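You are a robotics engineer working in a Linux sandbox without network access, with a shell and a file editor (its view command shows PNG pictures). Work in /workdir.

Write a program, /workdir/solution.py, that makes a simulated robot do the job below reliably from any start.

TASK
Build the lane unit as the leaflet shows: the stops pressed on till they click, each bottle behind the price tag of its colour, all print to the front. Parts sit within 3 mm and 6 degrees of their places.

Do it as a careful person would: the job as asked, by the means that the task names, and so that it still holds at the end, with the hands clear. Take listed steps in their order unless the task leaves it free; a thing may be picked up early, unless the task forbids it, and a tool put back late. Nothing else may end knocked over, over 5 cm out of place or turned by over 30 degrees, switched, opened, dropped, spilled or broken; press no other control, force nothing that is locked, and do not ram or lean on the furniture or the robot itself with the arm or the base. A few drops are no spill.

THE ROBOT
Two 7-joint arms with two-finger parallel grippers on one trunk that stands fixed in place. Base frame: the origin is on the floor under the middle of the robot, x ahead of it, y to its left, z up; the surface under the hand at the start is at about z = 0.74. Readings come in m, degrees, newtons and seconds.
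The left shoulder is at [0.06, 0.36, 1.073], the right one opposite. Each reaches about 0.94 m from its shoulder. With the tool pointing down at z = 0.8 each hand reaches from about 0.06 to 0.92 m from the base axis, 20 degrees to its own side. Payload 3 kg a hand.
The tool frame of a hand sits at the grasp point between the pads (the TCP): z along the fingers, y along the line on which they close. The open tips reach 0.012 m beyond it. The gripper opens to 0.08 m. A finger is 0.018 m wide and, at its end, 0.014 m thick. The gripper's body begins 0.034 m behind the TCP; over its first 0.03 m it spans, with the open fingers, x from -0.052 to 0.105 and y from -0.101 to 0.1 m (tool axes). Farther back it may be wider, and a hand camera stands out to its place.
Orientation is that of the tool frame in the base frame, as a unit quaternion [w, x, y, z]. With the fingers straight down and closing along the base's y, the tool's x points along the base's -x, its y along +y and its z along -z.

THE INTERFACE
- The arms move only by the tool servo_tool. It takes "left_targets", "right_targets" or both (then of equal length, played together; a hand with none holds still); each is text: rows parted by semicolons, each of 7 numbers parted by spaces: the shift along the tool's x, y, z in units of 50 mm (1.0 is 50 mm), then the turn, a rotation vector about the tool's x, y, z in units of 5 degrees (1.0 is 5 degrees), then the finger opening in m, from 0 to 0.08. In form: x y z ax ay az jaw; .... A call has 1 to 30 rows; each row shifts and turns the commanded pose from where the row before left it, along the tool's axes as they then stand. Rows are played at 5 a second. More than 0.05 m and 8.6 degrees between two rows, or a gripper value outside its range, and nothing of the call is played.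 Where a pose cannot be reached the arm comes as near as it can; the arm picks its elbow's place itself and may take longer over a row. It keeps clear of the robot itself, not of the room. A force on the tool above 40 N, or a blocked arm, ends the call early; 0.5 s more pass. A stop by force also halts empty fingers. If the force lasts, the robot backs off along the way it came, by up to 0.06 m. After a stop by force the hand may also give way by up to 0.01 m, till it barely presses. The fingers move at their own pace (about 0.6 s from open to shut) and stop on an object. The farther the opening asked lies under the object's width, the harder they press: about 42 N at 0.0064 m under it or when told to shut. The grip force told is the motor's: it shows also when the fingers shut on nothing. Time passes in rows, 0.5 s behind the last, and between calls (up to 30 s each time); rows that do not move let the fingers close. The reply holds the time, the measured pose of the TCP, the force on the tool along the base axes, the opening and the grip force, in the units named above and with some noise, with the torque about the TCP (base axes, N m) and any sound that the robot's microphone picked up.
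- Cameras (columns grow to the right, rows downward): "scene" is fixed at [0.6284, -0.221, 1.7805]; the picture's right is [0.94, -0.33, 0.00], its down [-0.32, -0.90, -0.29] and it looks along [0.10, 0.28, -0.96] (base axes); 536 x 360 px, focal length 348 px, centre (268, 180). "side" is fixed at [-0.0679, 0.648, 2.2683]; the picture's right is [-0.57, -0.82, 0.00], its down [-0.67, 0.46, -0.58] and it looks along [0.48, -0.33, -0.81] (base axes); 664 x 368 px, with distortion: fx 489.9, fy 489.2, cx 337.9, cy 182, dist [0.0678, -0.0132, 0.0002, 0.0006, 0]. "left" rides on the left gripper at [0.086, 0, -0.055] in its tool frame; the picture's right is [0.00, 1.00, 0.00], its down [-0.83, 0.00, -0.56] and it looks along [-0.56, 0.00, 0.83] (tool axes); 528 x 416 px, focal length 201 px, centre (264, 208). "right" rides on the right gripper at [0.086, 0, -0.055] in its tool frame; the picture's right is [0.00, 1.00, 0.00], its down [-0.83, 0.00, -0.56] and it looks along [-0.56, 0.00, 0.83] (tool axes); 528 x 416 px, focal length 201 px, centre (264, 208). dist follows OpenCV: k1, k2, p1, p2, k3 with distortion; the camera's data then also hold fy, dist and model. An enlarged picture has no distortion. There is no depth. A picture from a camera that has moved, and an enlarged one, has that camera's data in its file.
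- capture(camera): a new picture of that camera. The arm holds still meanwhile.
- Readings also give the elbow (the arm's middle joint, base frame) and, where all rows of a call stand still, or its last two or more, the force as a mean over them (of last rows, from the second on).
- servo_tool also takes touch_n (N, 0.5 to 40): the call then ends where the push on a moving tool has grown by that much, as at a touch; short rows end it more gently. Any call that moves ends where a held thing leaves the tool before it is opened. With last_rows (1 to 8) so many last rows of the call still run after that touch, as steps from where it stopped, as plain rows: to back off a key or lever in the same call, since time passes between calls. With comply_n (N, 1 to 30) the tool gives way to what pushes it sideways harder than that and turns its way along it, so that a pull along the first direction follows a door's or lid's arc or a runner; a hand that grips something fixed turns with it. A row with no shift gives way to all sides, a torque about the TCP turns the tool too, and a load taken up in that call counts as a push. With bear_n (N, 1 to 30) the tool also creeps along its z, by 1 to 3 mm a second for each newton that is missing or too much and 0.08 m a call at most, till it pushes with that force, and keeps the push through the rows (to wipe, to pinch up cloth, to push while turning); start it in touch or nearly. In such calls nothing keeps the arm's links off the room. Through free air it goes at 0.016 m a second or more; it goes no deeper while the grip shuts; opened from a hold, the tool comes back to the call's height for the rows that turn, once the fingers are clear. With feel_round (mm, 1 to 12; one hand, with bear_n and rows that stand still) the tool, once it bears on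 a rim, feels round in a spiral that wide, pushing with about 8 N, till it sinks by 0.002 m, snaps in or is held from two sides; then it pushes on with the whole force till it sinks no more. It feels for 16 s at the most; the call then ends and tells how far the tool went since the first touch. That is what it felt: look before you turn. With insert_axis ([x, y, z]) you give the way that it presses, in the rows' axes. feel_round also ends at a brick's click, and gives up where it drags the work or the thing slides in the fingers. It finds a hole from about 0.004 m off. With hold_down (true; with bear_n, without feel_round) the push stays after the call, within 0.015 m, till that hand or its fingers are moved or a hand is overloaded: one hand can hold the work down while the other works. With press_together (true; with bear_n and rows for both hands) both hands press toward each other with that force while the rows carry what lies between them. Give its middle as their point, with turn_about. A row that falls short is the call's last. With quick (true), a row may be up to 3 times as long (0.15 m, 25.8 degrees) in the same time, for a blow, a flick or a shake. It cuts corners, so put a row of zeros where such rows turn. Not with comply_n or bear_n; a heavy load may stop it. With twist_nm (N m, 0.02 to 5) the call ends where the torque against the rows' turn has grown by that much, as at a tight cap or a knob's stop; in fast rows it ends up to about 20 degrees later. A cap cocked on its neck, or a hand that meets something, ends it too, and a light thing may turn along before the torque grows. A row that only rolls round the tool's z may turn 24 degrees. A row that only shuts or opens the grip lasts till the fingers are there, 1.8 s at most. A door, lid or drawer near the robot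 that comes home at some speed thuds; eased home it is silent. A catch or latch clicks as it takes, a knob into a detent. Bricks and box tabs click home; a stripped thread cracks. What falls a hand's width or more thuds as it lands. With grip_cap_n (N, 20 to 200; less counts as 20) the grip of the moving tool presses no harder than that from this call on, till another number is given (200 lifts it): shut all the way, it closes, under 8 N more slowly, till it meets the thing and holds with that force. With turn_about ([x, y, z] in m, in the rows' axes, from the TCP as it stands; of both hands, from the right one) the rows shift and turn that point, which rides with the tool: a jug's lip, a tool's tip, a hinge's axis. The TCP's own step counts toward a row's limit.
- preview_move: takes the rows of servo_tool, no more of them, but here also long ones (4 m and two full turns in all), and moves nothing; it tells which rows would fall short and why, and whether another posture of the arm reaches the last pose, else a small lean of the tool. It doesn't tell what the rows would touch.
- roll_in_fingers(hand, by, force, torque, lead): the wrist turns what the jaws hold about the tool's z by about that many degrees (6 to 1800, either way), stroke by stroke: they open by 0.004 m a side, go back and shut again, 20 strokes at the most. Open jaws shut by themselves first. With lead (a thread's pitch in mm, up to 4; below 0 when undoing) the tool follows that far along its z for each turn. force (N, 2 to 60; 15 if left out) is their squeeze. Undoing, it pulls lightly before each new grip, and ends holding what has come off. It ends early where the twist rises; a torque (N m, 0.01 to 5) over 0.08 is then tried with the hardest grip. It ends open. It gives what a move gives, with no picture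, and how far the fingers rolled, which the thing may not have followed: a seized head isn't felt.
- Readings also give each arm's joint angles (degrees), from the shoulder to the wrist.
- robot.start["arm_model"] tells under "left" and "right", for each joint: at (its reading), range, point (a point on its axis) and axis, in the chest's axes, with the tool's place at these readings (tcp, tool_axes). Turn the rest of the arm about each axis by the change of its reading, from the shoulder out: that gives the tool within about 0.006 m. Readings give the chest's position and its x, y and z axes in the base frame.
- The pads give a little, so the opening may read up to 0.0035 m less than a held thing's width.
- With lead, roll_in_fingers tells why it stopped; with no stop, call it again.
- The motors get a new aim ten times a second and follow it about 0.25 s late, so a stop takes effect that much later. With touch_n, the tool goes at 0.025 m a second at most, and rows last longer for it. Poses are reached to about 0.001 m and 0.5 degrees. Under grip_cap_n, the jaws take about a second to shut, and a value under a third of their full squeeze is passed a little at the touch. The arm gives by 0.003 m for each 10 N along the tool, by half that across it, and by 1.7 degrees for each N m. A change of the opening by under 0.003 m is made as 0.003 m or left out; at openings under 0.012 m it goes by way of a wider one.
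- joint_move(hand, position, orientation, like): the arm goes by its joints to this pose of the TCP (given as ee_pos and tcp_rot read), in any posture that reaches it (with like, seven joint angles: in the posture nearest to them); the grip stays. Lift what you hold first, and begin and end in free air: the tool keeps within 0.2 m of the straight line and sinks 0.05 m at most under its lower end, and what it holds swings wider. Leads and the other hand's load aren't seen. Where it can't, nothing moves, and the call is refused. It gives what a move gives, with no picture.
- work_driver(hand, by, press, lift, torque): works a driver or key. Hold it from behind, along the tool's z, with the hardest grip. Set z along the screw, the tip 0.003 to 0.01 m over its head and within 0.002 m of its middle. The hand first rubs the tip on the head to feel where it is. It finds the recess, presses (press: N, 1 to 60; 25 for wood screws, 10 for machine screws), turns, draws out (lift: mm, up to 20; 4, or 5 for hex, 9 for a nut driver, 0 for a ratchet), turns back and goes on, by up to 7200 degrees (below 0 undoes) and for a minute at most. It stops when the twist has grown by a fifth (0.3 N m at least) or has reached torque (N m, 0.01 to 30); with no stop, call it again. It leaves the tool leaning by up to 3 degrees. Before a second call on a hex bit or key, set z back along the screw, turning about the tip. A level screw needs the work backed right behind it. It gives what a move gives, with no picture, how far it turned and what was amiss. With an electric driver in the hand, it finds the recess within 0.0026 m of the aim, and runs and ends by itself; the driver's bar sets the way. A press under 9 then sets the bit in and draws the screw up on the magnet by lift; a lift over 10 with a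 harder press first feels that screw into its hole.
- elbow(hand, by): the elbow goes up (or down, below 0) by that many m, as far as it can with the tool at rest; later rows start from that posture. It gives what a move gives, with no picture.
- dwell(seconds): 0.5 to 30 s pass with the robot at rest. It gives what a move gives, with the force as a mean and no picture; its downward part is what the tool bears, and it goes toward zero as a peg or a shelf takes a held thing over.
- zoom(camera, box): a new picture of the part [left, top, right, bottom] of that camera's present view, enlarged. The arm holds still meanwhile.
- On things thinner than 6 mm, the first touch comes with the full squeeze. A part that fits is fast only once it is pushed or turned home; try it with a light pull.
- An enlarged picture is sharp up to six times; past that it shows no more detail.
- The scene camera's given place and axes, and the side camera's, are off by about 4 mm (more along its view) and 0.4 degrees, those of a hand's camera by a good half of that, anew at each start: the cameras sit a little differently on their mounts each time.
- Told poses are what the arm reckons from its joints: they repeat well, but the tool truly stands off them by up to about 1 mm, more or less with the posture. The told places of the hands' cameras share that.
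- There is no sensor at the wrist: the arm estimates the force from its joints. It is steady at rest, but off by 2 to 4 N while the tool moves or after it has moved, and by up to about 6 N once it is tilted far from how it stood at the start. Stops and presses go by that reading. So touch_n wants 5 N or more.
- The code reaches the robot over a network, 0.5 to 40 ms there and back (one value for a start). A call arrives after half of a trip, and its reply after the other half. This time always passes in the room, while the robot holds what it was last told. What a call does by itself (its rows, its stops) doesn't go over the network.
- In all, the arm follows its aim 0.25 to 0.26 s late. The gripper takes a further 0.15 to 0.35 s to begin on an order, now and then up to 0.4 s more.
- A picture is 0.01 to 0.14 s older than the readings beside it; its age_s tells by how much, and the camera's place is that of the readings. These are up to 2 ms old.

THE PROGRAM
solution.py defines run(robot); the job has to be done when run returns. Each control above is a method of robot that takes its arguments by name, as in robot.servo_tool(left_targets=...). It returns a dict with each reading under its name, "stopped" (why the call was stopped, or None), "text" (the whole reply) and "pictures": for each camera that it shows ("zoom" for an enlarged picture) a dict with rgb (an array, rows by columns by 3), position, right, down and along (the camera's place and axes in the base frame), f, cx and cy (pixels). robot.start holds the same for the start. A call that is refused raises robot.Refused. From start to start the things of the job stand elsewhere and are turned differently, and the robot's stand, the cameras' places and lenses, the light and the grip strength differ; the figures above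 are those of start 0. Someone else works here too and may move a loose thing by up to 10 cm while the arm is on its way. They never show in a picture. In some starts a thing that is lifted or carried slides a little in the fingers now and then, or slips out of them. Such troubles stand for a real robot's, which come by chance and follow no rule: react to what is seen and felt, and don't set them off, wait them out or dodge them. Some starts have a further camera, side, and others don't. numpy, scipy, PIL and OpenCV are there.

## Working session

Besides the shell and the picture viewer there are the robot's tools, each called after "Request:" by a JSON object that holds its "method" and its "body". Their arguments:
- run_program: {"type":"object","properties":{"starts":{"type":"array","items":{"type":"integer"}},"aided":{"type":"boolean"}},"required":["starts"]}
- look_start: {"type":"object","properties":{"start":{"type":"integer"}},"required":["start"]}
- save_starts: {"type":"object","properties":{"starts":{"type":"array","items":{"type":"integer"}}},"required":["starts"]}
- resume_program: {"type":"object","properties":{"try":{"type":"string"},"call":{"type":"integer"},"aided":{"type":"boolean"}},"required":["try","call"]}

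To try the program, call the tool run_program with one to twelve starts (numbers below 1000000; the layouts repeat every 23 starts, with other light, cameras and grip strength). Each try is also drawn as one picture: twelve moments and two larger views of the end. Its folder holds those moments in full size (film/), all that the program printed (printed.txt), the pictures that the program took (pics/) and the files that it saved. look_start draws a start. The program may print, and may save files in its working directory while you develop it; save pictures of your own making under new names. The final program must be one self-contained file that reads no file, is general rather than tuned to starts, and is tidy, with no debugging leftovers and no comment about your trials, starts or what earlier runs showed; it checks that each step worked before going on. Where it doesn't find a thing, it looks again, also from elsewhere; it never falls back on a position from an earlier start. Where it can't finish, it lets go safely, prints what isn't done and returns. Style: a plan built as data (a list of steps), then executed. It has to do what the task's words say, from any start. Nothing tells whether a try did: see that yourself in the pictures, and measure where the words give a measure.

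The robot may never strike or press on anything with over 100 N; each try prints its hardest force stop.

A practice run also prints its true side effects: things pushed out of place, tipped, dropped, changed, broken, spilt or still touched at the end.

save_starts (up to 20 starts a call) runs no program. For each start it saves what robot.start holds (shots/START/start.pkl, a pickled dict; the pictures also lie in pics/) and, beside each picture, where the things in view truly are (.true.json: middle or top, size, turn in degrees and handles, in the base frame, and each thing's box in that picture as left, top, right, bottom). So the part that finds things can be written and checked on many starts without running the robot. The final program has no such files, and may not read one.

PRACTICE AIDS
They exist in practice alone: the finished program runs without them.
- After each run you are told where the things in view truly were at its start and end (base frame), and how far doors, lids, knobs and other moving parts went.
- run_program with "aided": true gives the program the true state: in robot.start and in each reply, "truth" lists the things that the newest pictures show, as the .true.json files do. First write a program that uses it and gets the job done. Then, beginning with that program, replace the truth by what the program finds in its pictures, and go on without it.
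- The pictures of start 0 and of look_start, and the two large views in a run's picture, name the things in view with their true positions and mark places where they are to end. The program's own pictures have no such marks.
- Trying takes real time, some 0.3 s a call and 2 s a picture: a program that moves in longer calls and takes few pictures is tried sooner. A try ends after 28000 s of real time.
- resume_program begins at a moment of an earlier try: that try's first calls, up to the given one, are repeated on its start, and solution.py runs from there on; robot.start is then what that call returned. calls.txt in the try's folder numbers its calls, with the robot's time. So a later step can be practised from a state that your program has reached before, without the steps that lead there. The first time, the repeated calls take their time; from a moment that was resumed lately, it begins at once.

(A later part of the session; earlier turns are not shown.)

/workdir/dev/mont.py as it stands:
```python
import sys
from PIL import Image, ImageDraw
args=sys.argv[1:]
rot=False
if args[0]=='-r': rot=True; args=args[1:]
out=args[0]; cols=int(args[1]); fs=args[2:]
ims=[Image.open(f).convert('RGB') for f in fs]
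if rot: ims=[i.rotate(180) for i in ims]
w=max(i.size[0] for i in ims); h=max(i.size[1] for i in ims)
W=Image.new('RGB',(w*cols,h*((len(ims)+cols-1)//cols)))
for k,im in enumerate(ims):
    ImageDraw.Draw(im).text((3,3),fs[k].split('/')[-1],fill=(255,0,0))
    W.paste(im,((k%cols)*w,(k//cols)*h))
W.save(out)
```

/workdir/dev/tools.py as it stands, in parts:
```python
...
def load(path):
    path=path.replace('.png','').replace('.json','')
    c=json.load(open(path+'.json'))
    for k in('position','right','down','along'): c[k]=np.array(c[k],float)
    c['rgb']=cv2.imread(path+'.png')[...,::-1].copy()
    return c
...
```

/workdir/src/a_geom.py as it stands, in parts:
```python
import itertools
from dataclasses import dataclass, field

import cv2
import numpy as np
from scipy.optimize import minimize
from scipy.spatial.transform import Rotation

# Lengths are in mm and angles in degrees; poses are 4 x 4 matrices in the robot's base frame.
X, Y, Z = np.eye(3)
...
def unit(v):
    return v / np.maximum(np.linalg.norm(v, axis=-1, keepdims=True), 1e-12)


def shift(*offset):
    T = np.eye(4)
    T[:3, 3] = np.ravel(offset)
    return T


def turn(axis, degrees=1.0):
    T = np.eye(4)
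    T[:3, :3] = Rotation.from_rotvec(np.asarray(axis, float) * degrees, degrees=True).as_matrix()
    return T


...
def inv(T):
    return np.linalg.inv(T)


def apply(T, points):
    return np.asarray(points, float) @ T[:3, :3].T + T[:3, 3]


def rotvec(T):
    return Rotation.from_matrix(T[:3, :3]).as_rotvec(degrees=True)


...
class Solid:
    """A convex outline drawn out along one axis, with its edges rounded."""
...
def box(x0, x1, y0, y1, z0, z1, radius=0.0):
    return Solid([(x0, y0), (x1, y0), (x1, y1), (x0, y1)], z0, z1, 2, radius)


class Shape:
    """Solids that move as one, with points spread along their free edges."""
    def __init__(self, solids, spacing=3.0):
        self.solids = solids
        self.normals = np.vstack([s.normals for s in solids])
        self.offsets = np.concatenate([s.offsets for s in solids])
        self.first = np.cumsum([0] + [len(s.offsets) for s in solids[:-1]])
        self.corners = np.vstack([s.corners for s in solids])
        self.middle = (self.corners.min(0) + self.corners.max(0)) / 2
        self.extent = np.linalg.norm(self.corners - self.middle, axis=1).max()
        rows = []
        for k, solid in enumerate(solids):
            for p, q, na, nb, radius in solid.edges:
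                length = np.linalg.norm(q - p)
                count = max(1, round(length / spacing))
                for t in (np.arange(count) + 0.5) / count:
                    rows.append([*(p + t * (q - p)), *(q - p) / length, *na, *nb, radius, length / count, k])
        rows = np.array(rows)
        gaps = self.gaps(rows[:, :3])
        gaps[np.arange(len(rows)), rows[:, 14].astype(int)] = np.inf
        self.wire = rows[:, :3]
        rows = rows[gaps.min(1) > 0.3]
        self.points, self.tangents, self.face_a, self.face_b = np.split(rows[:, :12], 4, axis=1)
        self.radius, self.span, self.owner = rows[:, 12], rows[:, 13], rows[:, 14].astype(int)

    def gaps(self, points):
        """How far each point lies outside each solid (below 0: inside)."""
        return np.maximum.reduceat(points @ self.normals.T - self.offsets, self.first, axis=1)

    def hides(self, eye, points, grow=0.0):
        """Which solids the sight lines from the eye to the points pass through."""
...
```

View /tmp/m1.png

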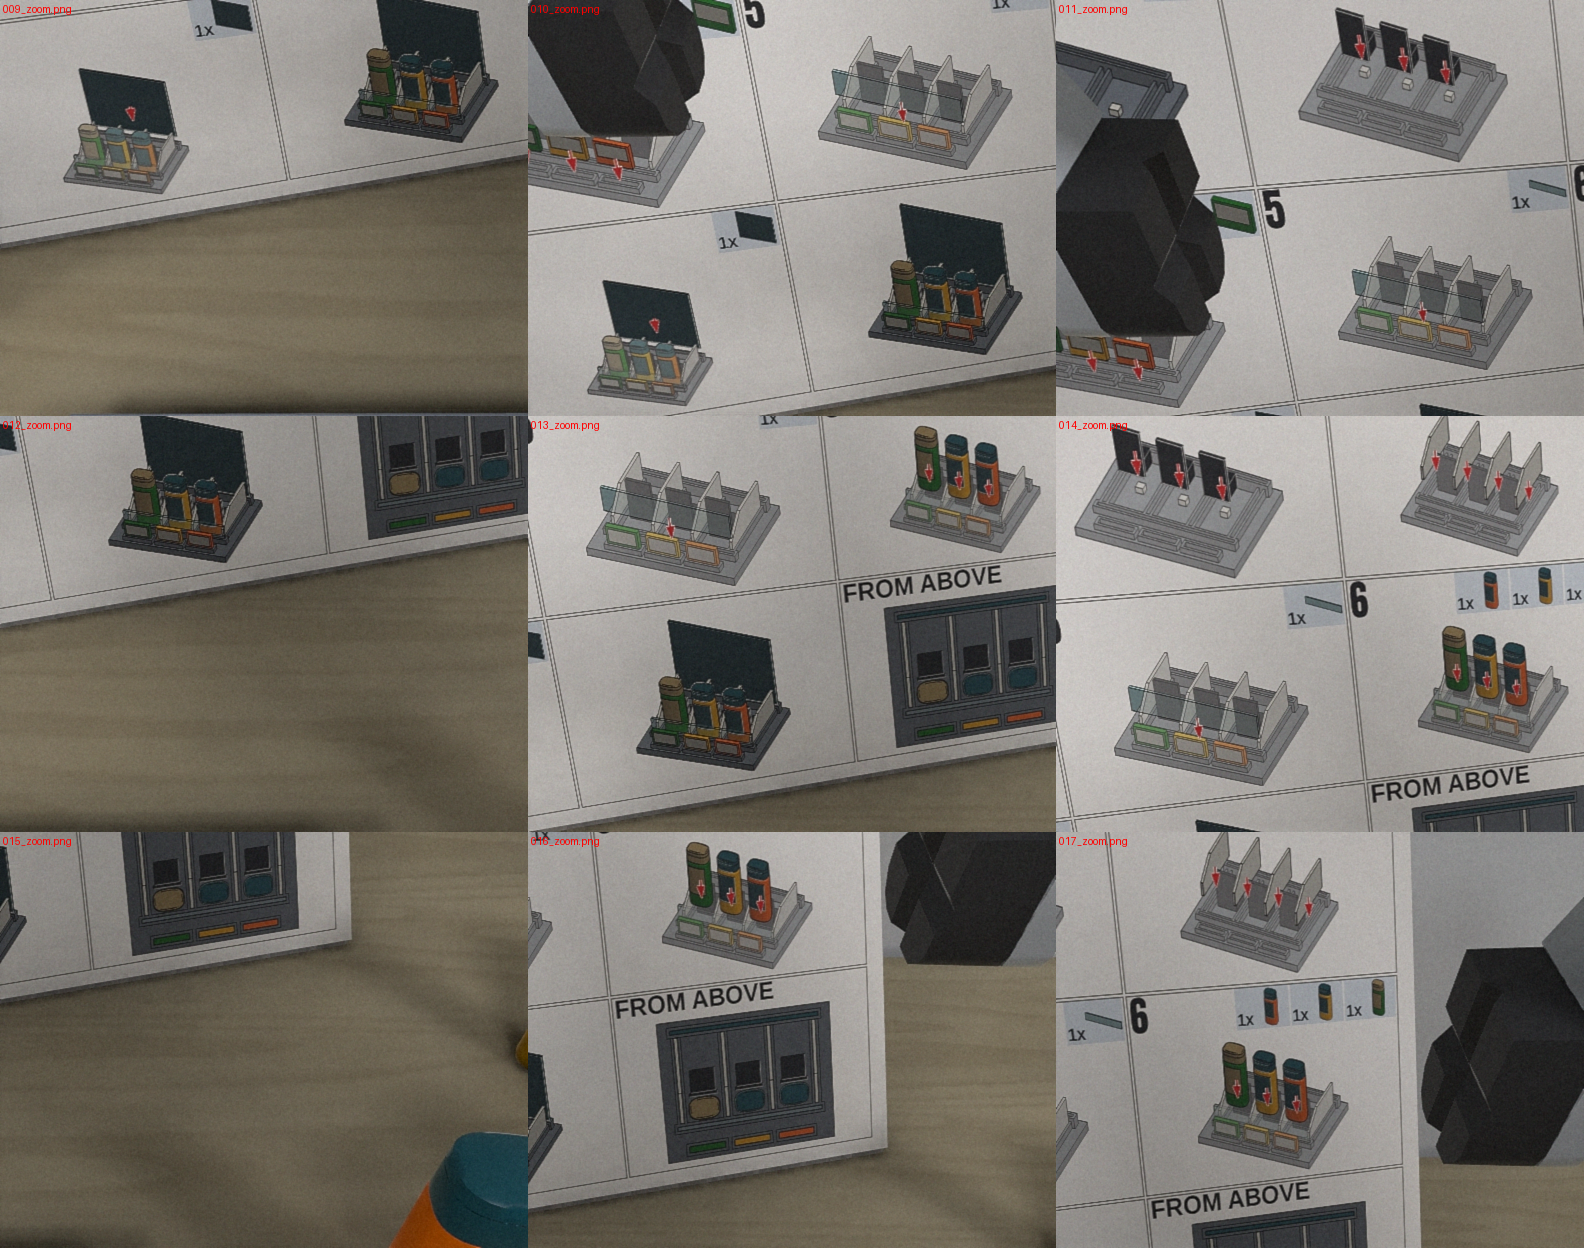

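View /tmp/m2.png

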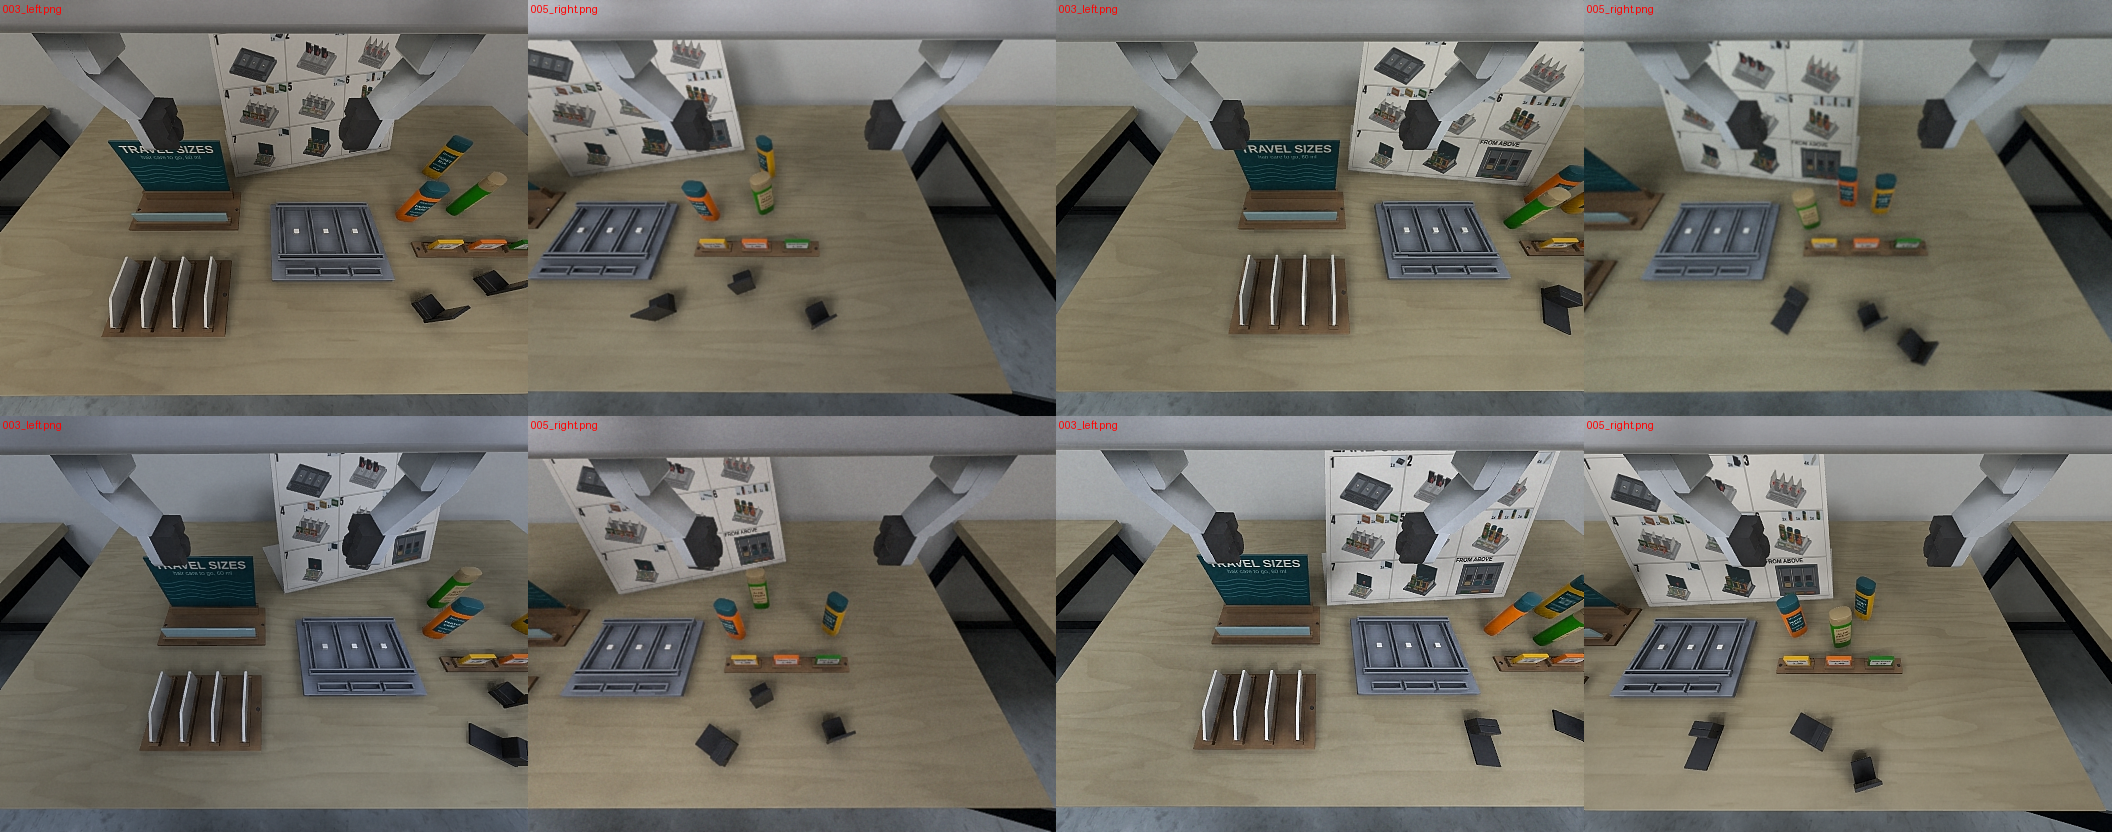

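```bash
cd /workdir && cat dev/pfit.py; python3 - <<'E'
import pickle,numpy as np
s=pickle.load(open('shots/0/start.pkl','rb'))
print(s.keys())
print(s['arm_model']['right'])
c=s['pictures']['left']; print({k:v for k,v in c.items() if k!='rgb'})
c=s['pictures']['side']; print({k:v for k,v in c.items() if k!='rgb'})
k=pickle.load(open('runs/008_start23/keep.pkl','rb'))
print(k[4][1]['text'])
E
python3 dev/mont.py -r /tmp/m1.png 4 runs/004_start0/pics/0{20,21,31,32,42,43,54,61,68,75,76,77}_zoom.png
```

```text
# generic dev fitter of shape parameters: views = [(cam, group)], pose(x,g)->T
import sys; sys.path.insert(0,'/workdir/dev'); sys.path.insert(0,'/workdir/src')
from a_geom import *
import tools
from scipy.optimize import least_squares
def loadmm(p):
    c=tools.load(p); c['position']=c['position']*1000; return c
def samples(S,counts=None,sp=2):
    rows=[];cn=[];i=0
    for k,s in enumerate(S):
        for p,q,na,nb,r in s.edges:
            L=np.linalg.norm(q-p); n=counts[i] if counts else max(1,round(L/sp)); cn.append(n); i+=1
            t=(np.arange(n)+.5)/n
            rows.append(np.hstack([p+t[:,None]*(q-p),np.tile([*(q-p)/L,*na,*nb,r,k],(n,1))]))
    return np.vstack(rows),cn
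def contour(rows,eye):
    P,T,A,B=np.split(rows[:,:12],4,1); r=rows[:,12:13]
    ax=P-r*(A+B)/(1+(A*B).sum(1,keepdims=True)); v=unit(ax-eye)
    n=unit(np.cross(T,v)); n*=np.sign((n*(A+B)).sum(1,keepdims=True))
    return ax+r*n,n,((A*v).sum(1)*(B*v).sum(1))<0
def measure(c,Tb,Q,n,T,rng):
    s=np.arange(-rng,rng+.01,0.08)
    P=apply(Tb,Q[:,None,None]+s[None,:,None,None]*n[:,None,None]+np.linspace(-.8,.8,5)[None,None,:,None]*T[:,None,None])
    uv=tools.project(c,P).astype(np.float32)-.5
    ok=(uv[...,0].min((1,2))>1)&(uv[...,0].max((1,2))<526)&(uv[...,1].min((1,2))>1)&(uv[...,1].max((1,2))<414)
    im=cv2.GaussianBlur(c['rgb'].astype(np.float32),(0,0),0.7)
    pr=cv2.remap(im,uv[...,0].reshape(len(Q),-1),uv[...,1].reshape(len(Q),-1),cv2.INTER_CUBIC).reshape(len(Q),len(s),5,3).mean(2)
    g=np.linalg.norm(pr[:,2:]-pr[:,:-2],axis=2); k=np.argmax(g,1); ok&=(k>0)&(k<g.shape[1]-1); k=np.clip(k,1,g.shape[1]-2); i=np.arange(len(Q))
    a,b,cc=g[i,k-1],g[i,k],g[i,k+1]; e=s[k+1]+0.08*0.5*(a-cc)/np.minimum(a-2*b+cc,-1e-6)
    return e,ok&(b>4)
def pfit(model,par,views,rngs=(2,1.5,1,.7,.6),pw=0.05,zmin=0.5,sp=2,out='/tmp/m.png',cols=3,prior=None):
    """model(p,view)->(solids,T)"""
    keys=list(par); x0=np.array([par[k] for k in keys],float); x=x0.copy()
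    pws=np.array([(prior or {}).get(k,pw) for k in keys])
    for rng in rngs:
        obs=[]
        for vi,c in enumerate(views):
            S,Tb=model(dict(zip(keys,x)),vi); sh=Shape(S); rows,cn=samples(S,sp=sp); own=rows[:,13].astype(int)
            gp=sh.gaps(rows[:,:3]); gp[np.arange(len(rows)),own]=9; free=(gp.min(1)>0.3)&(rows[:,2]>zmin)
            eye=apply(inv(Tb),c['position']); Q,n,sil=contour(rows,eye)
            h=sh.hides(eye,Q); h[np.arange(len(Q)),own]=False; idx=np.where(free&sil&~h.any(1))[0]
            e,ok=measure(c,Tb,Q[idx],n[idx],rows[idx,3:6],rng); idx=idx[ok]
            obs.append((vi,c,idx,apply(Tb,Q[idx]+e[ok,None]*n[idx]),cn))
        def res(x):
            o=[]
            for vi,c,idx,W,cn in obs:
                S,Tb=model(dict(zip(keys,x)),vi); rw,_=samples(S,cn)
                Ti=inv(Tb); Q,n,_=contour(rw[idx],apply(Ti,c['position'])); o.append(((apply(Ti,W)-Q)*n).sum(1))
            return np.concatenate(o+[pws*(x-x0)])
        o=least_squares(res,x,loss='cauchy',f_scale=rng/5,max_nfev=10); x=o.x
    print(len(o.fun),np.median(np.abs(o.fun)).round(3),{k:round(float(v),2) for k,v in zip(keys,x)})
    ims=[]
    for vi,c,idx,W,cn in obs:
        S,Tb=model(dict(zip(keys,x)),vi); rows,_=samples(S,sp=0.7); sh=Shape(S); eye=apply(inv(Tb),c['position']); Q,n,sil=contour(rows,eye)
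        h=sh.hides(eye,Q); h[np.arange(len(Q)),rows[:,13].astype(int)]=False
        im=np.clip(255*(c['rgb']/255.)**0.7,0,255).astype(np.uint8)
        for u,v in tools.project(c,apply(Tb,Q[sil&~h.any(1)])):
            if 0<=u<528 and 0<=v<416: im[int(v),int(u)]=(255,0,255)
        ims.append(im[::-1,::-1])
    while len(ims)%cols: ims.append(ims[0]*0)
    if out: tools.save(out,np.vstack([np.hstack(ims[i:i+cols]) for i in range(0,len(ims),cols)]))
    return dict(zip(keys,x))
def camfix(c,p,g):
    "the same small error of the hand camera for all its views, as a move of the object"
    C=np.eye(4); C[:3,:3]=np.array([c['right'],c['down'],c['along']]).T; C[:3,3]=c['position']
    return C@shift([p[g+k] for k in 'xyz'])@turn([p[g+k] for k in 'abc'],0.1)@inv(C)
dict_keys(['stopped', 'text', 'time', 'left_ee_pos', 'left_tcp_rot', 'left_ft_force', 'left_wrist_torque', 'left_opening', 'left_grip_force', 'left_joint angles', 'left_elbow', 'right_ee_pos', 'right_tcp_rot', 'right_ft_force', 'right_wrist_torque', 'right_opening', 'right_grip_force', 'right_joint angles', 'right_elbow', 'chest position', 'chest axes', 'pictures', 'arm_model'])
{'at': [10.85, -7.69, 5.6, 126.56, 0.84, 61.09, 16.03], 'range': [[-164.0, 164.0], [-99.0, 99.0], [-164.0, 164.0], [6.0, 174.0], [-164.0, 164.0], [-33.0, 179.0], [-209.0, 119.0]], 'point': [[0.06, -0.36, 0.0], [0.06, -0.36, 0.0], [0.0185, -0.368, 0.3132], [0.0969, -0.3447, 0.3241], [0.458, -0.24, 0.2107], [0.458, -0.24, 0.2107], [0.5426, -0.2158, 0.1037]], 'axis': [[0.0, 0.0, 1.0], [-0.1882, 0.9821, 0.0], [-0.1315, -0.0252, 0.991], [-0.2823, 0.9592, -0.0131], [0.8416, 0.2411, -0.4834], [-0.2755, 0.9613, -0.0002], [0.0001, -0.0001, -1.0]], 'slides': [False, False, False, False, False, False, False], 'tcp': [0.5426, -0.2158, 0.0037], 'tool_axes':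 [[-1.0, 0.0007, -0.0001], [0.0007, 1.0, -0.0001], [0.0001, -0.0001, -1.0]]}
{'position': array([0.5392, 0.2609, 1.0593]), 'right': array([0.0017, 1.    , 0.001 ]), 'down': array([ 0.8261, -0.002 ,  0.5635]), 'along': array([ 5.635e-01, -1.000e-04, -8.261e-01]), 'f': 201.2, 'cx': 264.0, 'cy': 208.0, 'age_s': 0.041}
{'position': array([-0.0679,  0.648 ,  2.2683]), 'right': array([-0.5664, -0.8241,  0.    ]), 'down': array([-0.6693,  0.46  , -0.5834]), 'along': array([ 0.4808, -0.3305, -0.8122]), 'f': 489.9, 'cx': 337.9, 'cy': 182.0, 'fy': 489.2, 'dist': array([ 0.0678, -0.0132,  0.0002,  0.0006,  0.    ]), 'model': 'radial', 'age_s': 0.081}
time: 4.5
left_ee_pos: [0.6799, 0.2206, 1.0509]
left_tcp_rot: [0.0, 0.0, 1.0, 0.0]
left_ft_force: [-0.9, -1.9, 1.0]
left_mean force: [-0.92, -1.94, 0.99]
left_wrist_torque: [0.06, -0.05, 0.13]
left_opening: 0.08
left_grip_force: 0.1
left_joint angles: [9.5, 16.1, 3.5, 100.2, -1.1, 63.7, 13.4]
left_elbow: [0.223, 0.3279, 1.3541]
right_ee_pos: [0.6803, -0.25, 1.0505]
right_tcp_rot: [0.0, 0.0, 1.0, 0.0]
right_ft_force: [-1.0, -0.6, -0.4]
right_mean force: [-1.16, -0.78, -0.41]
right_wrist_torque: [0.0, -0.14, 0.08]
right_opening: 0.08
right_grip_force: 0.3
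right_joint angles: [8.2, 15.1, 2.0, 101.7, -0.6, 63.2, 10.5]
right_elbow: [0.22, -0.3339, 1.357]
chest position: [0.0, -0.0001, 1.073]
chest axes: [[1.0, 0.0, 0.0], [0.0, 1.0, 0.0], [0.0, 0.0, 1.0]]
```

View /tmp/m1.png

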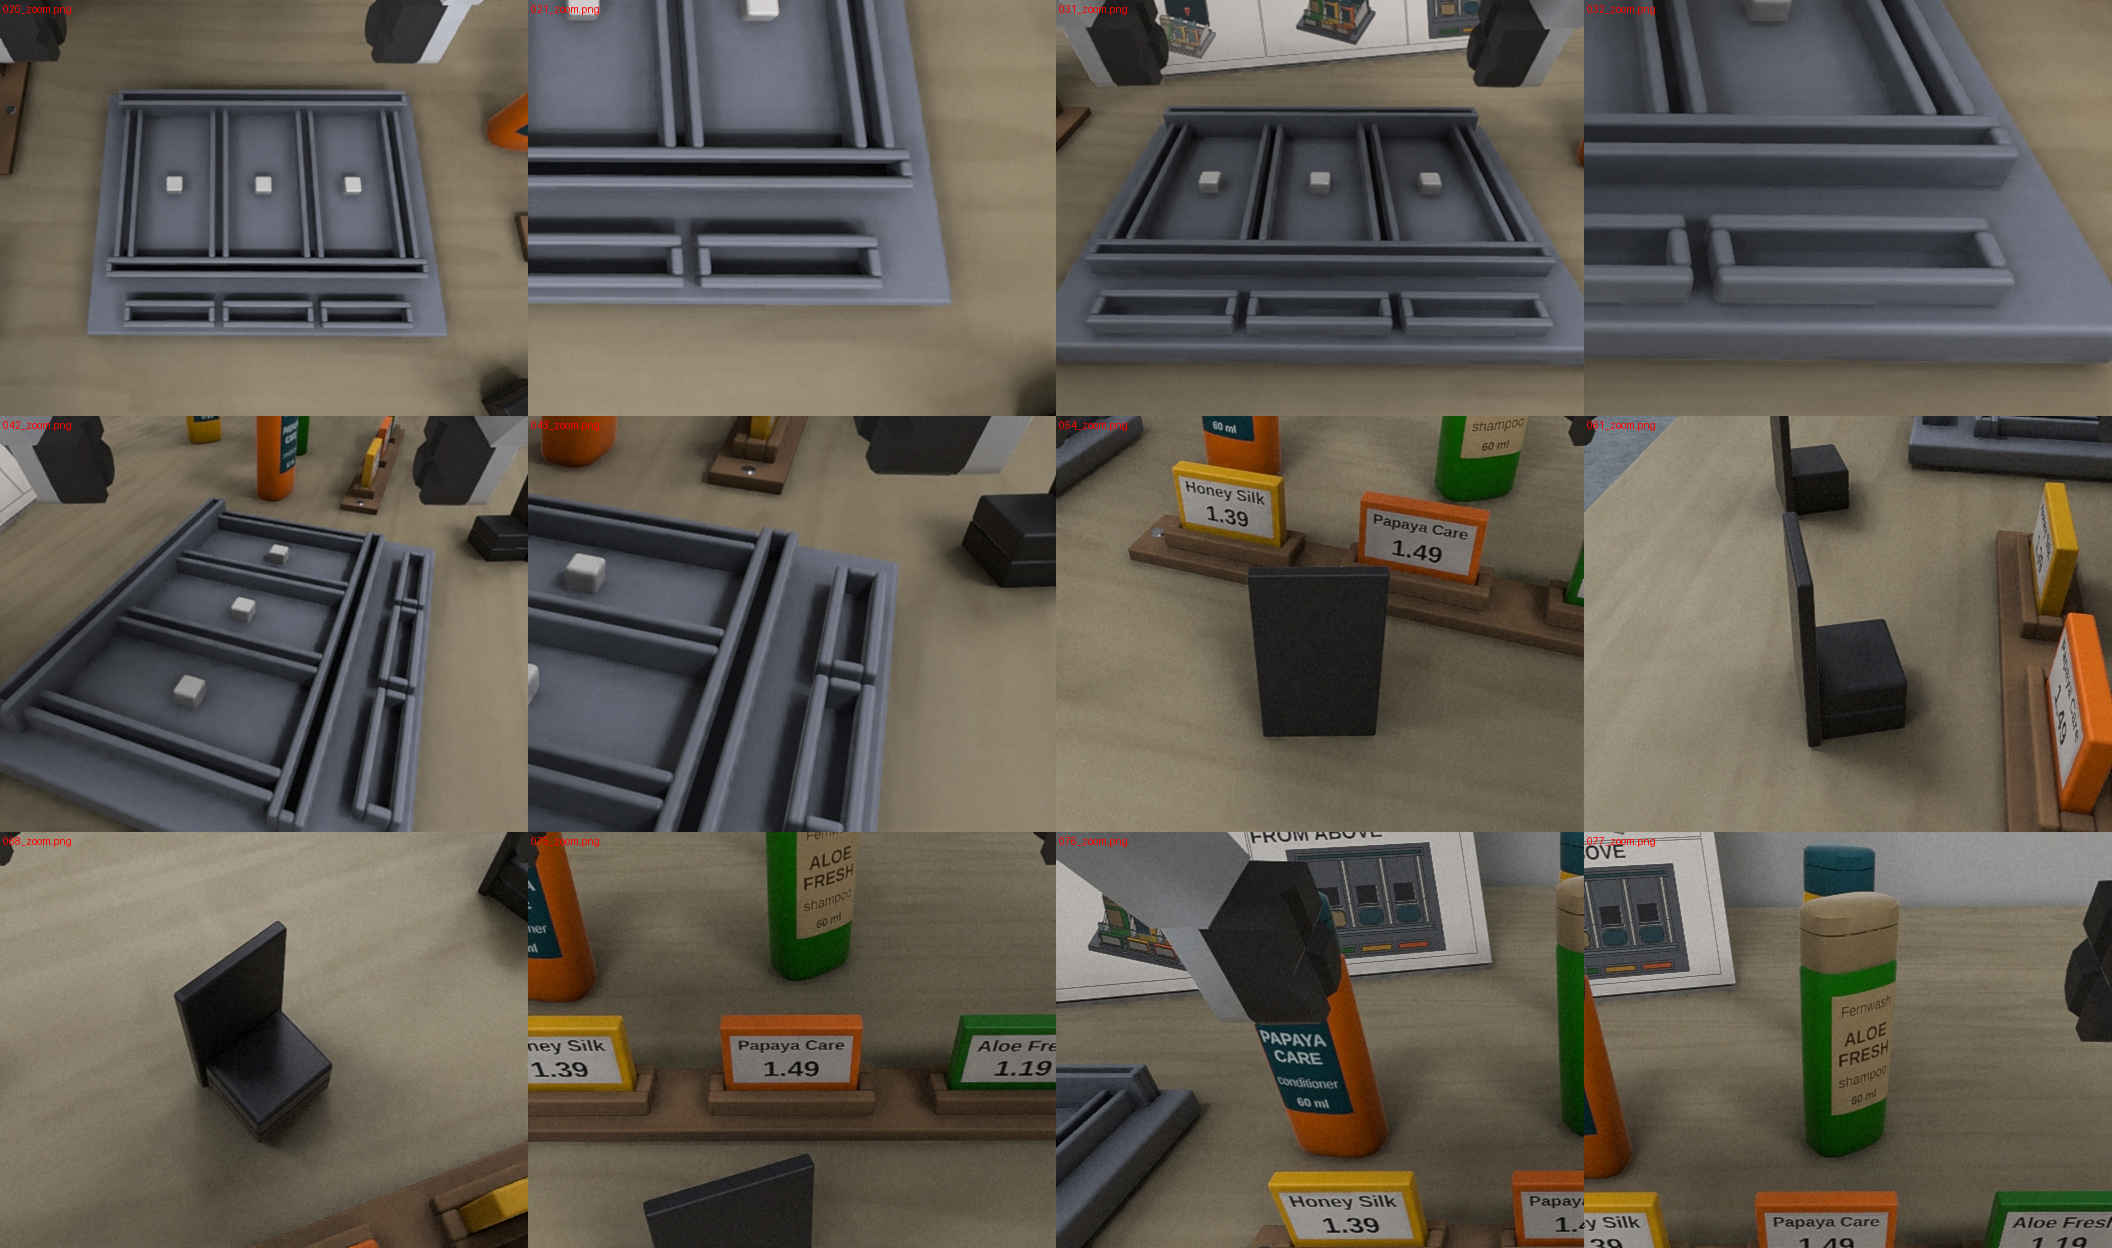

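```bash
cd /workdir && python3 - <<'E'
import re
s=open('src/a_geom.py').read()
s=s.replace('''import itertools
from dataclasses import dataclass, field

import cv2
import numpy as np
from scipy.optimize import minimize
from scipy.spatial.transform import Rotation
''','''from dataclasses import dataclass
from functools import lru_cache
from itertools import product

import cv2
import numpy as np
from scipy.spatial.transform import Rotation
''')
s=s.replace('''        self.middle = (self.corners.min(0) + self.corners.max(0)) / 2
        self.extent = np.linalg.norm(self.corners - self.middle, axis=1).max()
''','''        self.low, self.high = self.corners.min(0), self.corners.max(0)
        self.middle = (self.low + self.high) / 2
        self.extent = np.linalg.norm(self.high - self.middle)
''')
s+='''
    def nearest(self, points, limit):
        """The least gap between the shape and any of the points, if it is under the limit."""
        points = points[np.all((points > self.low - limit) & (points < self.high + limit), axis=1)]
        return min(limit, self.gaps(points).min()) if len(points) else limit

    def contour(self, eye):
        """The edge points that stand out against what lies behind them, and their outward normals."""
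        a, b, radius = self.face_a, self.face_b, self.radius[:, None]
        core = self.points - radius * (a + b) / (1 + np.sum(a * b, axis=1, keepdims=True))
        sight = unit(core - eye)
        index = np.flatnonzero(np.sum(a * sight, axis=1) * np.sum(b * sight, axis=1) < 0)
        normals = unit(np.cross(self.tangents[index], sight[index]))
        normals *= np.sign(np.sum(normals * (a + b)[index], axis=1, keepdims=True))
        points = core[index] + radius[index] * normals
        hidden = self.hides(eye, points)
        hidden[np.arange(len(index)), self.owner[index]] = False
        free = ~hidden.any(axis=1)
        return index[free], points[free], normals[free]
'''
open('src/a_geom.py','w').write(s)
E
cat > src/b_parts.py <<'E'


# ---------------------------------------------------------------- the kit
# Each part has its origin in the middle of its foot; x points to its back, y to its left.

FLOOR = 14.0
LANES = {"left": 56.0, "middle": 0.0, "right": -56.0}
SLOTS = {"left": 84.0, "middle left": 28.0, "middle right": -28.0, "right": -84.0}


def pocket(x, y, depth, width, top):
    x0, x1, y0, y1 = x - depth / 2, x + depth / 2, y - width / 2, y + width / 2
    return [box(x0 - 3, x0, y0 - 3, y1 + 3, FLOOR, top, 0.55), box(x1, x1 + 3, y0 - 3, y1 + 3, FLOOR, top, 0.55),
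            box(x0, x1, y0 - 3, y0, FLOOR, top, 0.55), box(x0, x1, y1, y1 + 3, FLOOR, top, 0.55)]


def base_shape():
    solids = [box(-79, 79, -105, 105, 0, FLOOR, 0.9), *pocket(-41, 0, 5, 181, 24), *pocket(67.5, 0, 5, 181, 30)]
    for y in LANES.values():
        solids += [*pocket(-67, y, 8, 45, 22), box(5.6, 15.6, y - 5, y + 5, FLOOR, 22.5, 1.7)]
    for y, side in product(SLOTS.values(), (-4, 4)):
        solids.append(box(-35.5, 62, y + side - 1.5, y + side + 1.5, FLOOR, 24, 0.55))
    return Shape(solids, spacing=5)


def oval(depth, width):
    turns = np.linspace(0, 2 * np.pi, 24, endpoint=False) + np.pi / 24
    ring = np.stack([np.cos(turns), np.sin(turns)], axis=1)
    return ring / np.sum(np.abs(ring) ** 3, axis=1, keepdims=True) ** (1 / 3) * [depth / 2, width / 2]


@dataclass(eq=False)
class Kind:
    shape: Shape
    contrast: tuple          # how it differs from its surroundings in lightness, red and blue
    rests: tuple = ()        # turns from upright in which it may also lie on the table
    grips: tuple = ()        # closing axis, width there, grip points
    rack: float = 0.0        # height of the holder in which it comes
    rim: float = 0.0         # height of the walls that it passes on the way into its place


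BASE = Kind(base_shape(), (1, 0, 3))
LEAFLET = Kind(Shape([Solid([(0, 0), (0, 4), (268, 159), (268, 155)], -220, 220, axis=1)], spacing=8), (1, 0, 2))
STOP = Kind(Shape([box(-15, -11, -17, 17, 0, 60, 0.6), box(-11, 15, -15, 15, 0, 19, 1.0)]), (-1, 0, 0),
            rests=(turn(Y, -90),), rim=8.5,
            grips=((Y, 34, [(-13, 0, 54), (-13, 0, 57)]), (Y, 30, [(6, 0, 13), (10, 0, 15)])))
DIVIDER = Kind(Shape([Solid([(0, -48), (0, 48), (48, 48), (48, -14), (22, -48)], -2, 2, axis=1, radius=0.5)]),
               (1, 0, 2), rack=16, rim=16, grips=((Y, 4, [(x, 0, 38) for x in (0, 10, 20, 30)]),))
TAG = Kind(Shape([box(-3.5, 3.5, -22, 22, 0, 34, 1.0)]), (0, 0, -1), rack=14, rim=8,
           grips=((X, 7, [(0, 0, 26), (0, 0, 29), (0, 0, 32)]),))
FENCE = Kind(Shape([box(-2, 2, -90, 90, 0, 36, 0.5)]), (1, -2, 2), rack=18, rim=10,
             grips=((X, 4, [(0, y, z) for y in (0, -56, 56, -76, 76, -84, 84) for z in (28, 32)]),))
BOARD = Kind(Shape([box(-2, 2, -90, 90, 0, 150, 0.5)], spacing=5), (0, -1, 0), rack=30, rim=16,
             grips=((X, 4, [(0, y, 136) for y in (0, -25, 25, -50, 50, -75, 75)]),))
BOTTLE = Kind(Shape([Solid(oval(26.5, 38), 0, 80, radius=2.5, smooth=True),
                     Solid(oval(26, 37.5), 80, 102, radius=2.0, smooth=True)]), (0, 0, 0), rim=60,
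              grips=((Y, 38, [(0, 0, 90)]), (X, 26, [(0, 0, 90)])))

# Bounds on log lightness, log red/green and log blue/green, each against the table top.
COLOURS = {
    "slate": ((-0.75, 0.35), (-0.22, 0.0), (0.15, 0.7)),
    "black": ((-4.0, -0.65), (-0.35, 0.1), (0.03, 0.7)),
    "white": ((-0.15, 2.0), (-0.15, 0.08), (0.06, 0.3)),
    "pale blue": ((-0.6, 1.0), (-0.5, -0.15), (0.08, 0.6)),
    "teal": ((-4.0, 0.3), (-4.0, -0.45), (-0.15, 0.9)),
    "green": ((-4.0, 0.3), (-4.0, -0.4), (-4.0, -0.35)),
    "yellow": ((-2.0, 1.0), (0.0, 0.4), (-4.0, -0.55)),
    "orange": ((-2.0, 1.0), (0.42, 3.0), (-4.0, -0.35)),
}


@dataclass(eq=False)
class Thing:
    kind: Kind
    colour: str
    pose: np.ndarray = None      # None while it is not known where it is
    seat: np.ndarray = None      # its pose on the base, once it is built in

    @property
    def shape(self):
        return self.kind.shape

    @property
    def middle(self):
        return apply(self.pose, self.shape.middle)


# ---------------------------------------------------------------- the hand, in the tool frame

@lru_cache(maxsize=None)
def hand_shape(opening):
    solids = [Solid([(-34, -18), (-34, 18), (-60, 22), (-60, -22)], -101, 101, axis=1),
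              Solid([(-60, -22), (-60, 22), (-90, 32), (-110, 32), (-110, -32), (-90, -32)], -101, 101, axis=1),
              box(-52, -22, -22, 22, -86, -42), box(76, 108, -15, 15, -82, -47),
              Solid([(-100, 22), (-80, 22), (-62, 80), (-82, 90)], -10, 10, axis=1),
              Solid([(48 * np.cos(a), 48 * np.sin(a)) for a in np.arange(8) * np.pi / 4], -270, -110)]
    for side in (-1, 1):
        for outline, half in (([(0, 12), (14, 12), (15, -6), (0, -6)], 9),
                              ([(0, -6), (15, -6), (26, -24), (26, -34), (0, -34)], 10.5)):
            solids.append(Solid([(side * (opening / 2 + y), z) for y, z in outline], -half, half, axis=0))
    return Shape(solids, spacing=4)


def finger_lines(opening):
    """Points on the edges of pads and palm, with their directions and the side that is lighter."""
    lines = [(np.array([17, -40, -35.04]), np.array([17, 40, -35.04]), 0 * Z, 16)]
    for side, (start, end, light) in product((-1, 1), (
            ((8.96, 9.49, -4), (8.96, 9.49, 8), Y), ((7.5, 3, 11.02), (7.5, 8.5, 11.02), Z),
            ((-8.75, 1.5, -5.23), (-8.75, 6.5, -5.23), -Z), ((-7, 8.02, -5.8), (7, 8.05, -5.8), Y))):
        mirror = np.array([1, side, 1])
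        lines.append(((start + opening / 2 * Y) * mirror, (end + opening / 2 * Y) * mirror, light * mirror, 8))
    rows = [[*point, *unit(end - start), *light]
            for start, end, light, count in lines for point in np.linspace(start, end, count)]
    return np.split(np.array(rows), 3, axis=1)
E
cat > src/c_vision.py <<'E'


# ---------------------------------------------------------------- pictures

def camera_pose(data):
    T = shift(1000 * np.asarray(data["position"]))
    T[:3, :3] = Rotation.from_matrix(np.array([data[axis] for axis in ("right", "down", "along")]).T).as_matrix()
    return T


def tones(rgb):
    log = np.log(np.maximum(rgb, 0) + 4)
    return np.stack([log.mean(-1), log[..., 0] - log[..., 1], log[..., 2] - log[..., 1]], axis=-1)


class Picture:
    def __init__(self, data, pose, hands=(), table_tone=None):
        self.rgb = cv2.GaussianBlur(data["rgb"].astype(np.float32), (0, 0), 0.7)
        self.size = np.array(self.rgb.shape[1::-1])
        self.f, self.centre = data["f"], np.array([data["cx"], data["cy"]])
        self.pose, self.hands, self.table_tone = pose, list(hands), table_tone
        self.masks = {}

    @property
    def eye(self):
        return self.pose[:3, 3]

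    def pixels(self, points):
        local = (points - self.eye) @ self.pose[:3, :3]
        return local[..., :2] / np.maximum(local[..., 2:], 1.0) * self.f + self.centre

    def grain(self, points):
        """The size of a pixel at these points."""
        return np.maximum((points - self.eye) @ self.pose[:3, 2], 1.0) / self.f

    def at_height(self, pixels, z):
        ray = np.insert((pixels - self.centre) / self.f, 2, 1.0, axis=-1) @ self.pose[:3, :3].T
        return self.eye + ray * (z - self.eye[2]) / np.minimum(ray[..., 2:], -1e-3)

    def sample(self, image, points):
        uv = (self.pixels(points) - 0.5).astype(np.float32).reshape(len(points), -1, 2)
        values = cv2.remap(image, uv, None, cv2.INTER_LINEAR, borderMode=cv2.BORDER_REPLICATE)
        return values.reshape(points.shape[:-1] + image.shape[2:])

    def shows(self, points, others=()):
        """Which points lie in the picture with neither a hand nor one of the other things before them."""
        uv = self.pixels(points)
        seen = np.all((uv > 3) & (uv < self.size - 3), axis=1)
        blinds = [(shape, pose, 1.5) for shape, pose in self.hands] + [(t.shape, t.pose, 0.0) for t in others]
        for shape, pose, grow in blinds:
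            back = inv(pose)
            eye, local = apply(back, self.eye), apply(back, points)
            ray = unit(local - eye)
            near = seen & (np.linalg.norm(np.cross(ray, shape.middle - eye), axis=1) < shape.extent + 2)
            if near.any():
                hidden = shape.hides(eye, local[near], grow)
                seen[near] = ~hidden[:, shape.gaps(eye[None])[0] > 10].any(axis=1)
        return seen

    def mask(self, colour):
        """How well each pixel has this colour, from 0 to 1."""
        if colour not in self.masks:
            tone = tones(self.rgb) - self.table_tone
            low, high = np.array(COLOURS[colour]).T
            inside = np.minimum(tone - low, high - tone) / [0.2, 0.06, 0.06]
            self.masks[colour] = np.clip(0.5 + inside, 0, 1).min(axis=-1).astype(np.float32)
        return self.masks[colour]

    def blobs(self, thing, others):
        """Middles of the patches of a thing's colour that neither a hand nor another thing accounts for."""
        mask = (self.mask(thing.colour) > 0.5).astype(np.uint8)
        for shape, pose in self.hands + [(t.shape, t.pose) for t in others]:
            for solid in shape.solids:
                corners = apply(pose, solid.corners)
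                if np.min((corners - self.eye) @ self.pose[:3, 2]) > 10:
                    hull = cv2.convexHull(self.pixels(corners).astype(np.int32))
                    cv2.polylines(cv2.fillConvexPoly(mask, hull, 0), [hull], True, 0, 4)
        mask = cv2.morphologyEx(mask, cv2.MORPH_OPEN, np.ones((2, 2), np.uint8))
        _, _, stats, middles = cv2.connectedComponentsWithStats(cv2.dilate(mask, np.ones((3, 3), np.uint8)))
        return middles[1:], stats[1:, cv2.CC_STAT_AREA]


def outline(picture, thing, pose, others=(), outer=False):
    """A thing's visible contour: points, normals, directions and the length that each point stands for."""
    shape, eye = thing.shape, apply(inv(pose), picture.eye)
    index, points, normals = shape.contour(eye)
    keep = picture.shows(apply(pose, points), others)
    if outer:
        beyond = points + 1.5 * normals
        keep &= ~shape.hides(eye, 2 * beyond - eye).any(axis=1)
        if thing.kind is BOTTLE:
            keep &= shape.owner[index] == 0
    R = pose[:3, :3].T
    return apply(pose, points[keep]), normals[keep] @ R, shape.tangents[index[keep]] @ R, shape.span[index[keep]]


def likeness(pictures, thing, pose, others=(), shifts=np.zeros((1, 3)), margin=0.0):
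    """For each shift of the pose: the share of the contour that has the thing's colour inside and not outside."""
    total, length = np.zeros(len(shifts)), 0.0
    for picture in pictures:
        points, normals, _, spans = outline(picture, thing, pose, others, outer=True)
        if len(points):
            step = np.maximum(2 * picture.grain(points), max(margin, 1.0))[:, None] * normals
            mask, points = picture.mask(thing.colour), points + shifts[:, None]
            total += (picture.sample(mask, points - step) - picture.sample(mask, points + step)) @ spans
            length += spans.sum()
    return total / max(length, 2 * thing.shape.extent)


def search(pictures, thing, poses, shifts, others=(), margin=0.0):
    """The best of these poses, each tried with these shifts."""
    best = (-1.0, None)
    for pose in poses:
        scores = likeness(pictures, thing, pose, others, shifts, margin)
        if scores.max() > best[0]:
            best = (scores.max(), shift(shifts[scores.argmax()]) @ pose)
    return best


def grid(reach, step, a=X, b=Y):
    line = np.arange(-reach, reach + step / 2, step)
    return np.array([u * a + v * b for u, v in product(line, line)])


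def edge_offsets(picture, points, normals, tangents, reach, strength, image):
    """How far along each normal the clearest edge lies, and how clear it is."""
    step = 0.5 * picture.grain(points)
    count = int(np.clip(reach / np.median(step), 3, 60))
    ticks = np.arange(-count - 2, count + 3)
    along = np.array([-2, 0, 2])[:, None] * (step[:, None] * tangents)[:, None, None]
    across = ticks[:, None, None] * (step[:, None] * normals)[:, None, None]
    profile = picture.sample(image, points[:, None, None] + across + along).mean(axis=2)
    slope = strength(profile[:, :-2], profile[:, 2:])
    before, here, after = slope[:, :-2], slope[:, 1:-1], slope[:, 2:]
    peaks = np.where((here >= before) & (here > after) & (here > 0), here, 0.0)
    pick = np.arange(len(points)), np.argmax(peaks * np.exp(-(ticks[2:-2] / count) ** 2), axis=1)
    fine = 0.5 * (before - after)[pick] / np.minimum((before - 2 * here + after)[pick], -1e-6)
    return (ticks[2:-2][pick[1]] + np.clip(fine, -1, 1)) * step, peaks[pick]


def thing_edges(picture, thing, others, reach, rough):
    """Contour points, their normals, the offsets of the edges seen there, and weights."""
    points, normals, tangents, spans = outline(picture, thing, thing.pose, others, outer=rough)
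    if not len(points):
        return points, normals, spans, spans

    def by_colour(inner, outer):
        return 6 * (inner - outer)

    def by_contrast(inner, outer):
        expected = (tones(inner) - tones(outer)) @ thing.kind.contrast >= 0
        return np.linalg.norm(inner - outer, axis=-1) / 8 * np.where(expected, 1.0, 0.25)

    strength, image = (by_colour, picture.mask(thing.colour)) if rough else (by_contrast, picture.rgb)
    offsets, clear = edge_offsets(picture, points, normals, tangents, reach, strength, image)
    weights = np.clip(clear - 0.2, 0, 1) * spans / 6 / (0.15 + 0.4 * picture.grain(points)) ** 2
    return points, normals, offsets, weights


class Freedom:
    """Lets the pose of a thing or picture move about a hinge frame, by about so many mm and degrees."""

    def __init__(self, item, hinge, sigma):
        self.item, self.hinge, self.sigma = item, hinge, np.array(sigma, float)
        self.start, self.change = item.pose, np.zeros(6)

    def rates(self, points, normals):
        normals = normals @ self.hinge[:3, :3]
        return np.hstack([normals, np.radians(np.cross(apply(inv(self.hinge), points), normals))])

    def move(self, change):
        self.change = change
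        self.item.pose = self.hinge @ shift(change[:3]) @ turn(change[3:]) @ inv(self.hinge) @ self.start


def adjust(freedoms, rates, offsets, weights, scale):
    """One robust least-squares step of all freedoms."""
    prior = np.concatenate([f.sigma for f in freedoms]) ** -2.0
    now = np.concatenate([f.change for f in freedoms])
    step = np.zeros(len(now))
    for widen in (3, 2, 1.5, 1, 1):
        weighted = rates.T * (weights / (1 + ((offsets - rates @ step) / (scale * widen)) ** 2) ** 2)
        step = np.linalg.solve(weighted @ rates + np.diag(prior), weighted @ offsets - prior * now)
    for freedom, change in zip(freedoms, (now + step).reshape(-1, 6)):
        freedom.move(change)


def fit(freedoms, pictures, scene, reaches=(2.0, 1.2, 0.8), rough=False):
    """Moves things and cameras till the things' contours lie on the edges in the pictures."""
    things = [f.item for f in freedoms if isinstance(f.item, Thing)]
    for reach in reaches:
        rows = []
        for thing, picture in product(things, pictures):
            others = [t for t in scene if t is not thing]
            points, normals, offsets, weights = thing_edges(picture, thing, others, reach, rough)
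            rates = [f.rates(points, normals) * (int(f.item is thing) - int(f.item is picture)) for f in freedoms]
            rows.append(np.column_stack([*rates, offsets, weights, reach / 2 + 0.4 * picture.grain(points)]))
        rows = np.vstack(rows)
        adjust(freedoms, rows[:, :-3], *rows[:, -3:].T)


def calibrate(picture, opening):
    """Corrects a hand camera's pose in its tool frame by the fingers that it sees."""
    points, tangents, light = finger_lines(opening)
    signed = light.any(axis=1)
    freedom = Freedom(picture, picture.pose, (1.5, 1.5, 3.0, 0.25, 0.25, 0.25))

    def strength(inner, outer):
        rise = (outer - inner).mean(axis=-1)
        return np.where(signed[:, None], rise, np.abs(rise))

    for reach in (6, 4, 3, 2, 1, 0.6, 0.5):
        normals = unit(np.cross(tangents, points - picture.eye))
        normals *= np.where(np.sum(normals * light, axis=1) < 0, -1, 1)[:, None]
        offsets, clear = edge_offsets(picture, points, normals, tangents, reach, strength, picture.rgb)
        weights = np.clip(clear / 4 - 0.3, 0, 1) / max(0.12, reach / 6) ** 2
        adjust([freedom], -freedom.rates(points, normals), offsets, weights, reach / 2)
    return np.mean((np.abs(offsets) < 0.2) & (weights > 0))
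E
cat > dev/build.py <<'E'
import glob,sys
parts=[open(f).read() for f in sorted(glob.glob('/workdir/src/[a-z]_*.py'))]
src=''.join(parts)
open('/workdir/dev/prog.py','w').write(src)
if len(sys.argv)>1:
    extra=''.join(open(f).read() for f in sys.argv[1:] if f!='final')
    open('/workdir/solution.py','w').write(src+extra)
print(len(src.split('\n')),'lines')
E
cat > /tmp/t1.py <<'E'
import sys,pickle,time; sys.path.insert(0,'/workdir/dev')
from prog import *
a=np.radians(34.22)
MOUNT=shift(86,0,-55); MOUNT[:3,:3]=np.array([[0,1,0],[-np.cos(a),0,-np.sin(a)],[-np.sin(a),0,np.cos(a)]]).T
for s in(23,24,25,28,29,35):
    k=pickle.load(open(f'/workdir/runs/008_start{s}/keep.pkl','rb'))
    for i,w in((1,80),(5,30),(3,80),(6,30)):
        p=Picture(k[i][1]['pictures']['zoom'],MOUNT)
        t=time.time(); q=calibrate(p,w); D=inv(MOUNT)@p.pose
        print(s,i,round(q,2),D[:3,3].round(2),rotvec(D).round(2),round(time.time()-t,2))
E
python3 dev/build.py && python3 /tmp/t1.py
```

```text
480 lines
23 1 0.9 [-1.17  0.45  2.56] [ 0.22 -0.11 -0.02] 0.01
23 5 0.8 [-0.9  -0.09  2.96] [-0.12 -0.2   0.13] 0.01
23 3 0.99 [-1.84 -0.34 -0.2 ] [ 0.12  0.07 -0.  ] 0.01
23 6 0.72 [-1.71 -0.38 -0.36] [0.13 0.01 0.09] 0.01
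24 1 0.96 [ 2.2  -1.04 -1.48] [ 0.04  0.07 -0.02] 0.01
24 5 0.8 [ 2.25 -0.97 -1.49] [ 0.08  0.04 -0.04] 0.01
24 3 1.0 [-2.58 -1.34 -1.29] [ 0.01 -0.05  0.34] 0.01
24 6 0.8 [-2.77 -1.04 -1.94] [0.28 0.03 0.32] 0.01
25 1 0.95 [ 1.28 -0.6   0.22] [0.16 0.08 0.25] 0.01
25 5 0.8 [ 1.04 -0.78  0.85] [-0.08  0.13  0.13] 0.02
25 3 1.0 [ 2.71 -0.44 -0.75] [0.17 0.34 0.19] 0.01
25 6 0.8 [ 3.04 -0.4  -1.14] [0.25 0.24 0.31] 0.01
28 1 0.98 [-0.19 -0.98  0.24] [ 0.44  0.02 -0.1 ] 0.01
28 5 0.81 [-0.06 -1.53  1.28] [-0.06 -0.05 -0.1 ] 0.01
28 3 1.0 [-0.55  0.78  1.38] [ 0.31 -0.05  0.  ] 0.01
28 6 0.81 [-0.69  0.57  0.79] [0.32 0.03 0.04] 0.01
29 1 1.0 [-1.36  2.11  2.53] [ 0.15  0.03 -0.12] 0.01
29 5 0.8 [-1.2   1.81  3.16] [-0.13 -0.07 -0.11] 0.01
29 3 0.99 [ 1.27  0.93 -2.77] [-0.09  0.07  0.18] 0.01
29 6 0.8 [ 1.16  0.96 -1.94] [-0.23  0.14  0.16] 0.01
35 1 1.0 [-0.84  1.46 -2.51] [-0.04  0.09  0.06] 0.01
35 5 0.8 [-0.75  1.43 -1.7 ] [-0.22  0.03  0.06] 0.01
35 3 0.91 [ 1.6  -0.28  2.98] [ 0.4  -0.07  0.27] 0.01
35 6 0.8 [ 1.35 -0.61  2.67] [0.29 0.08 0.24] 0.01
```

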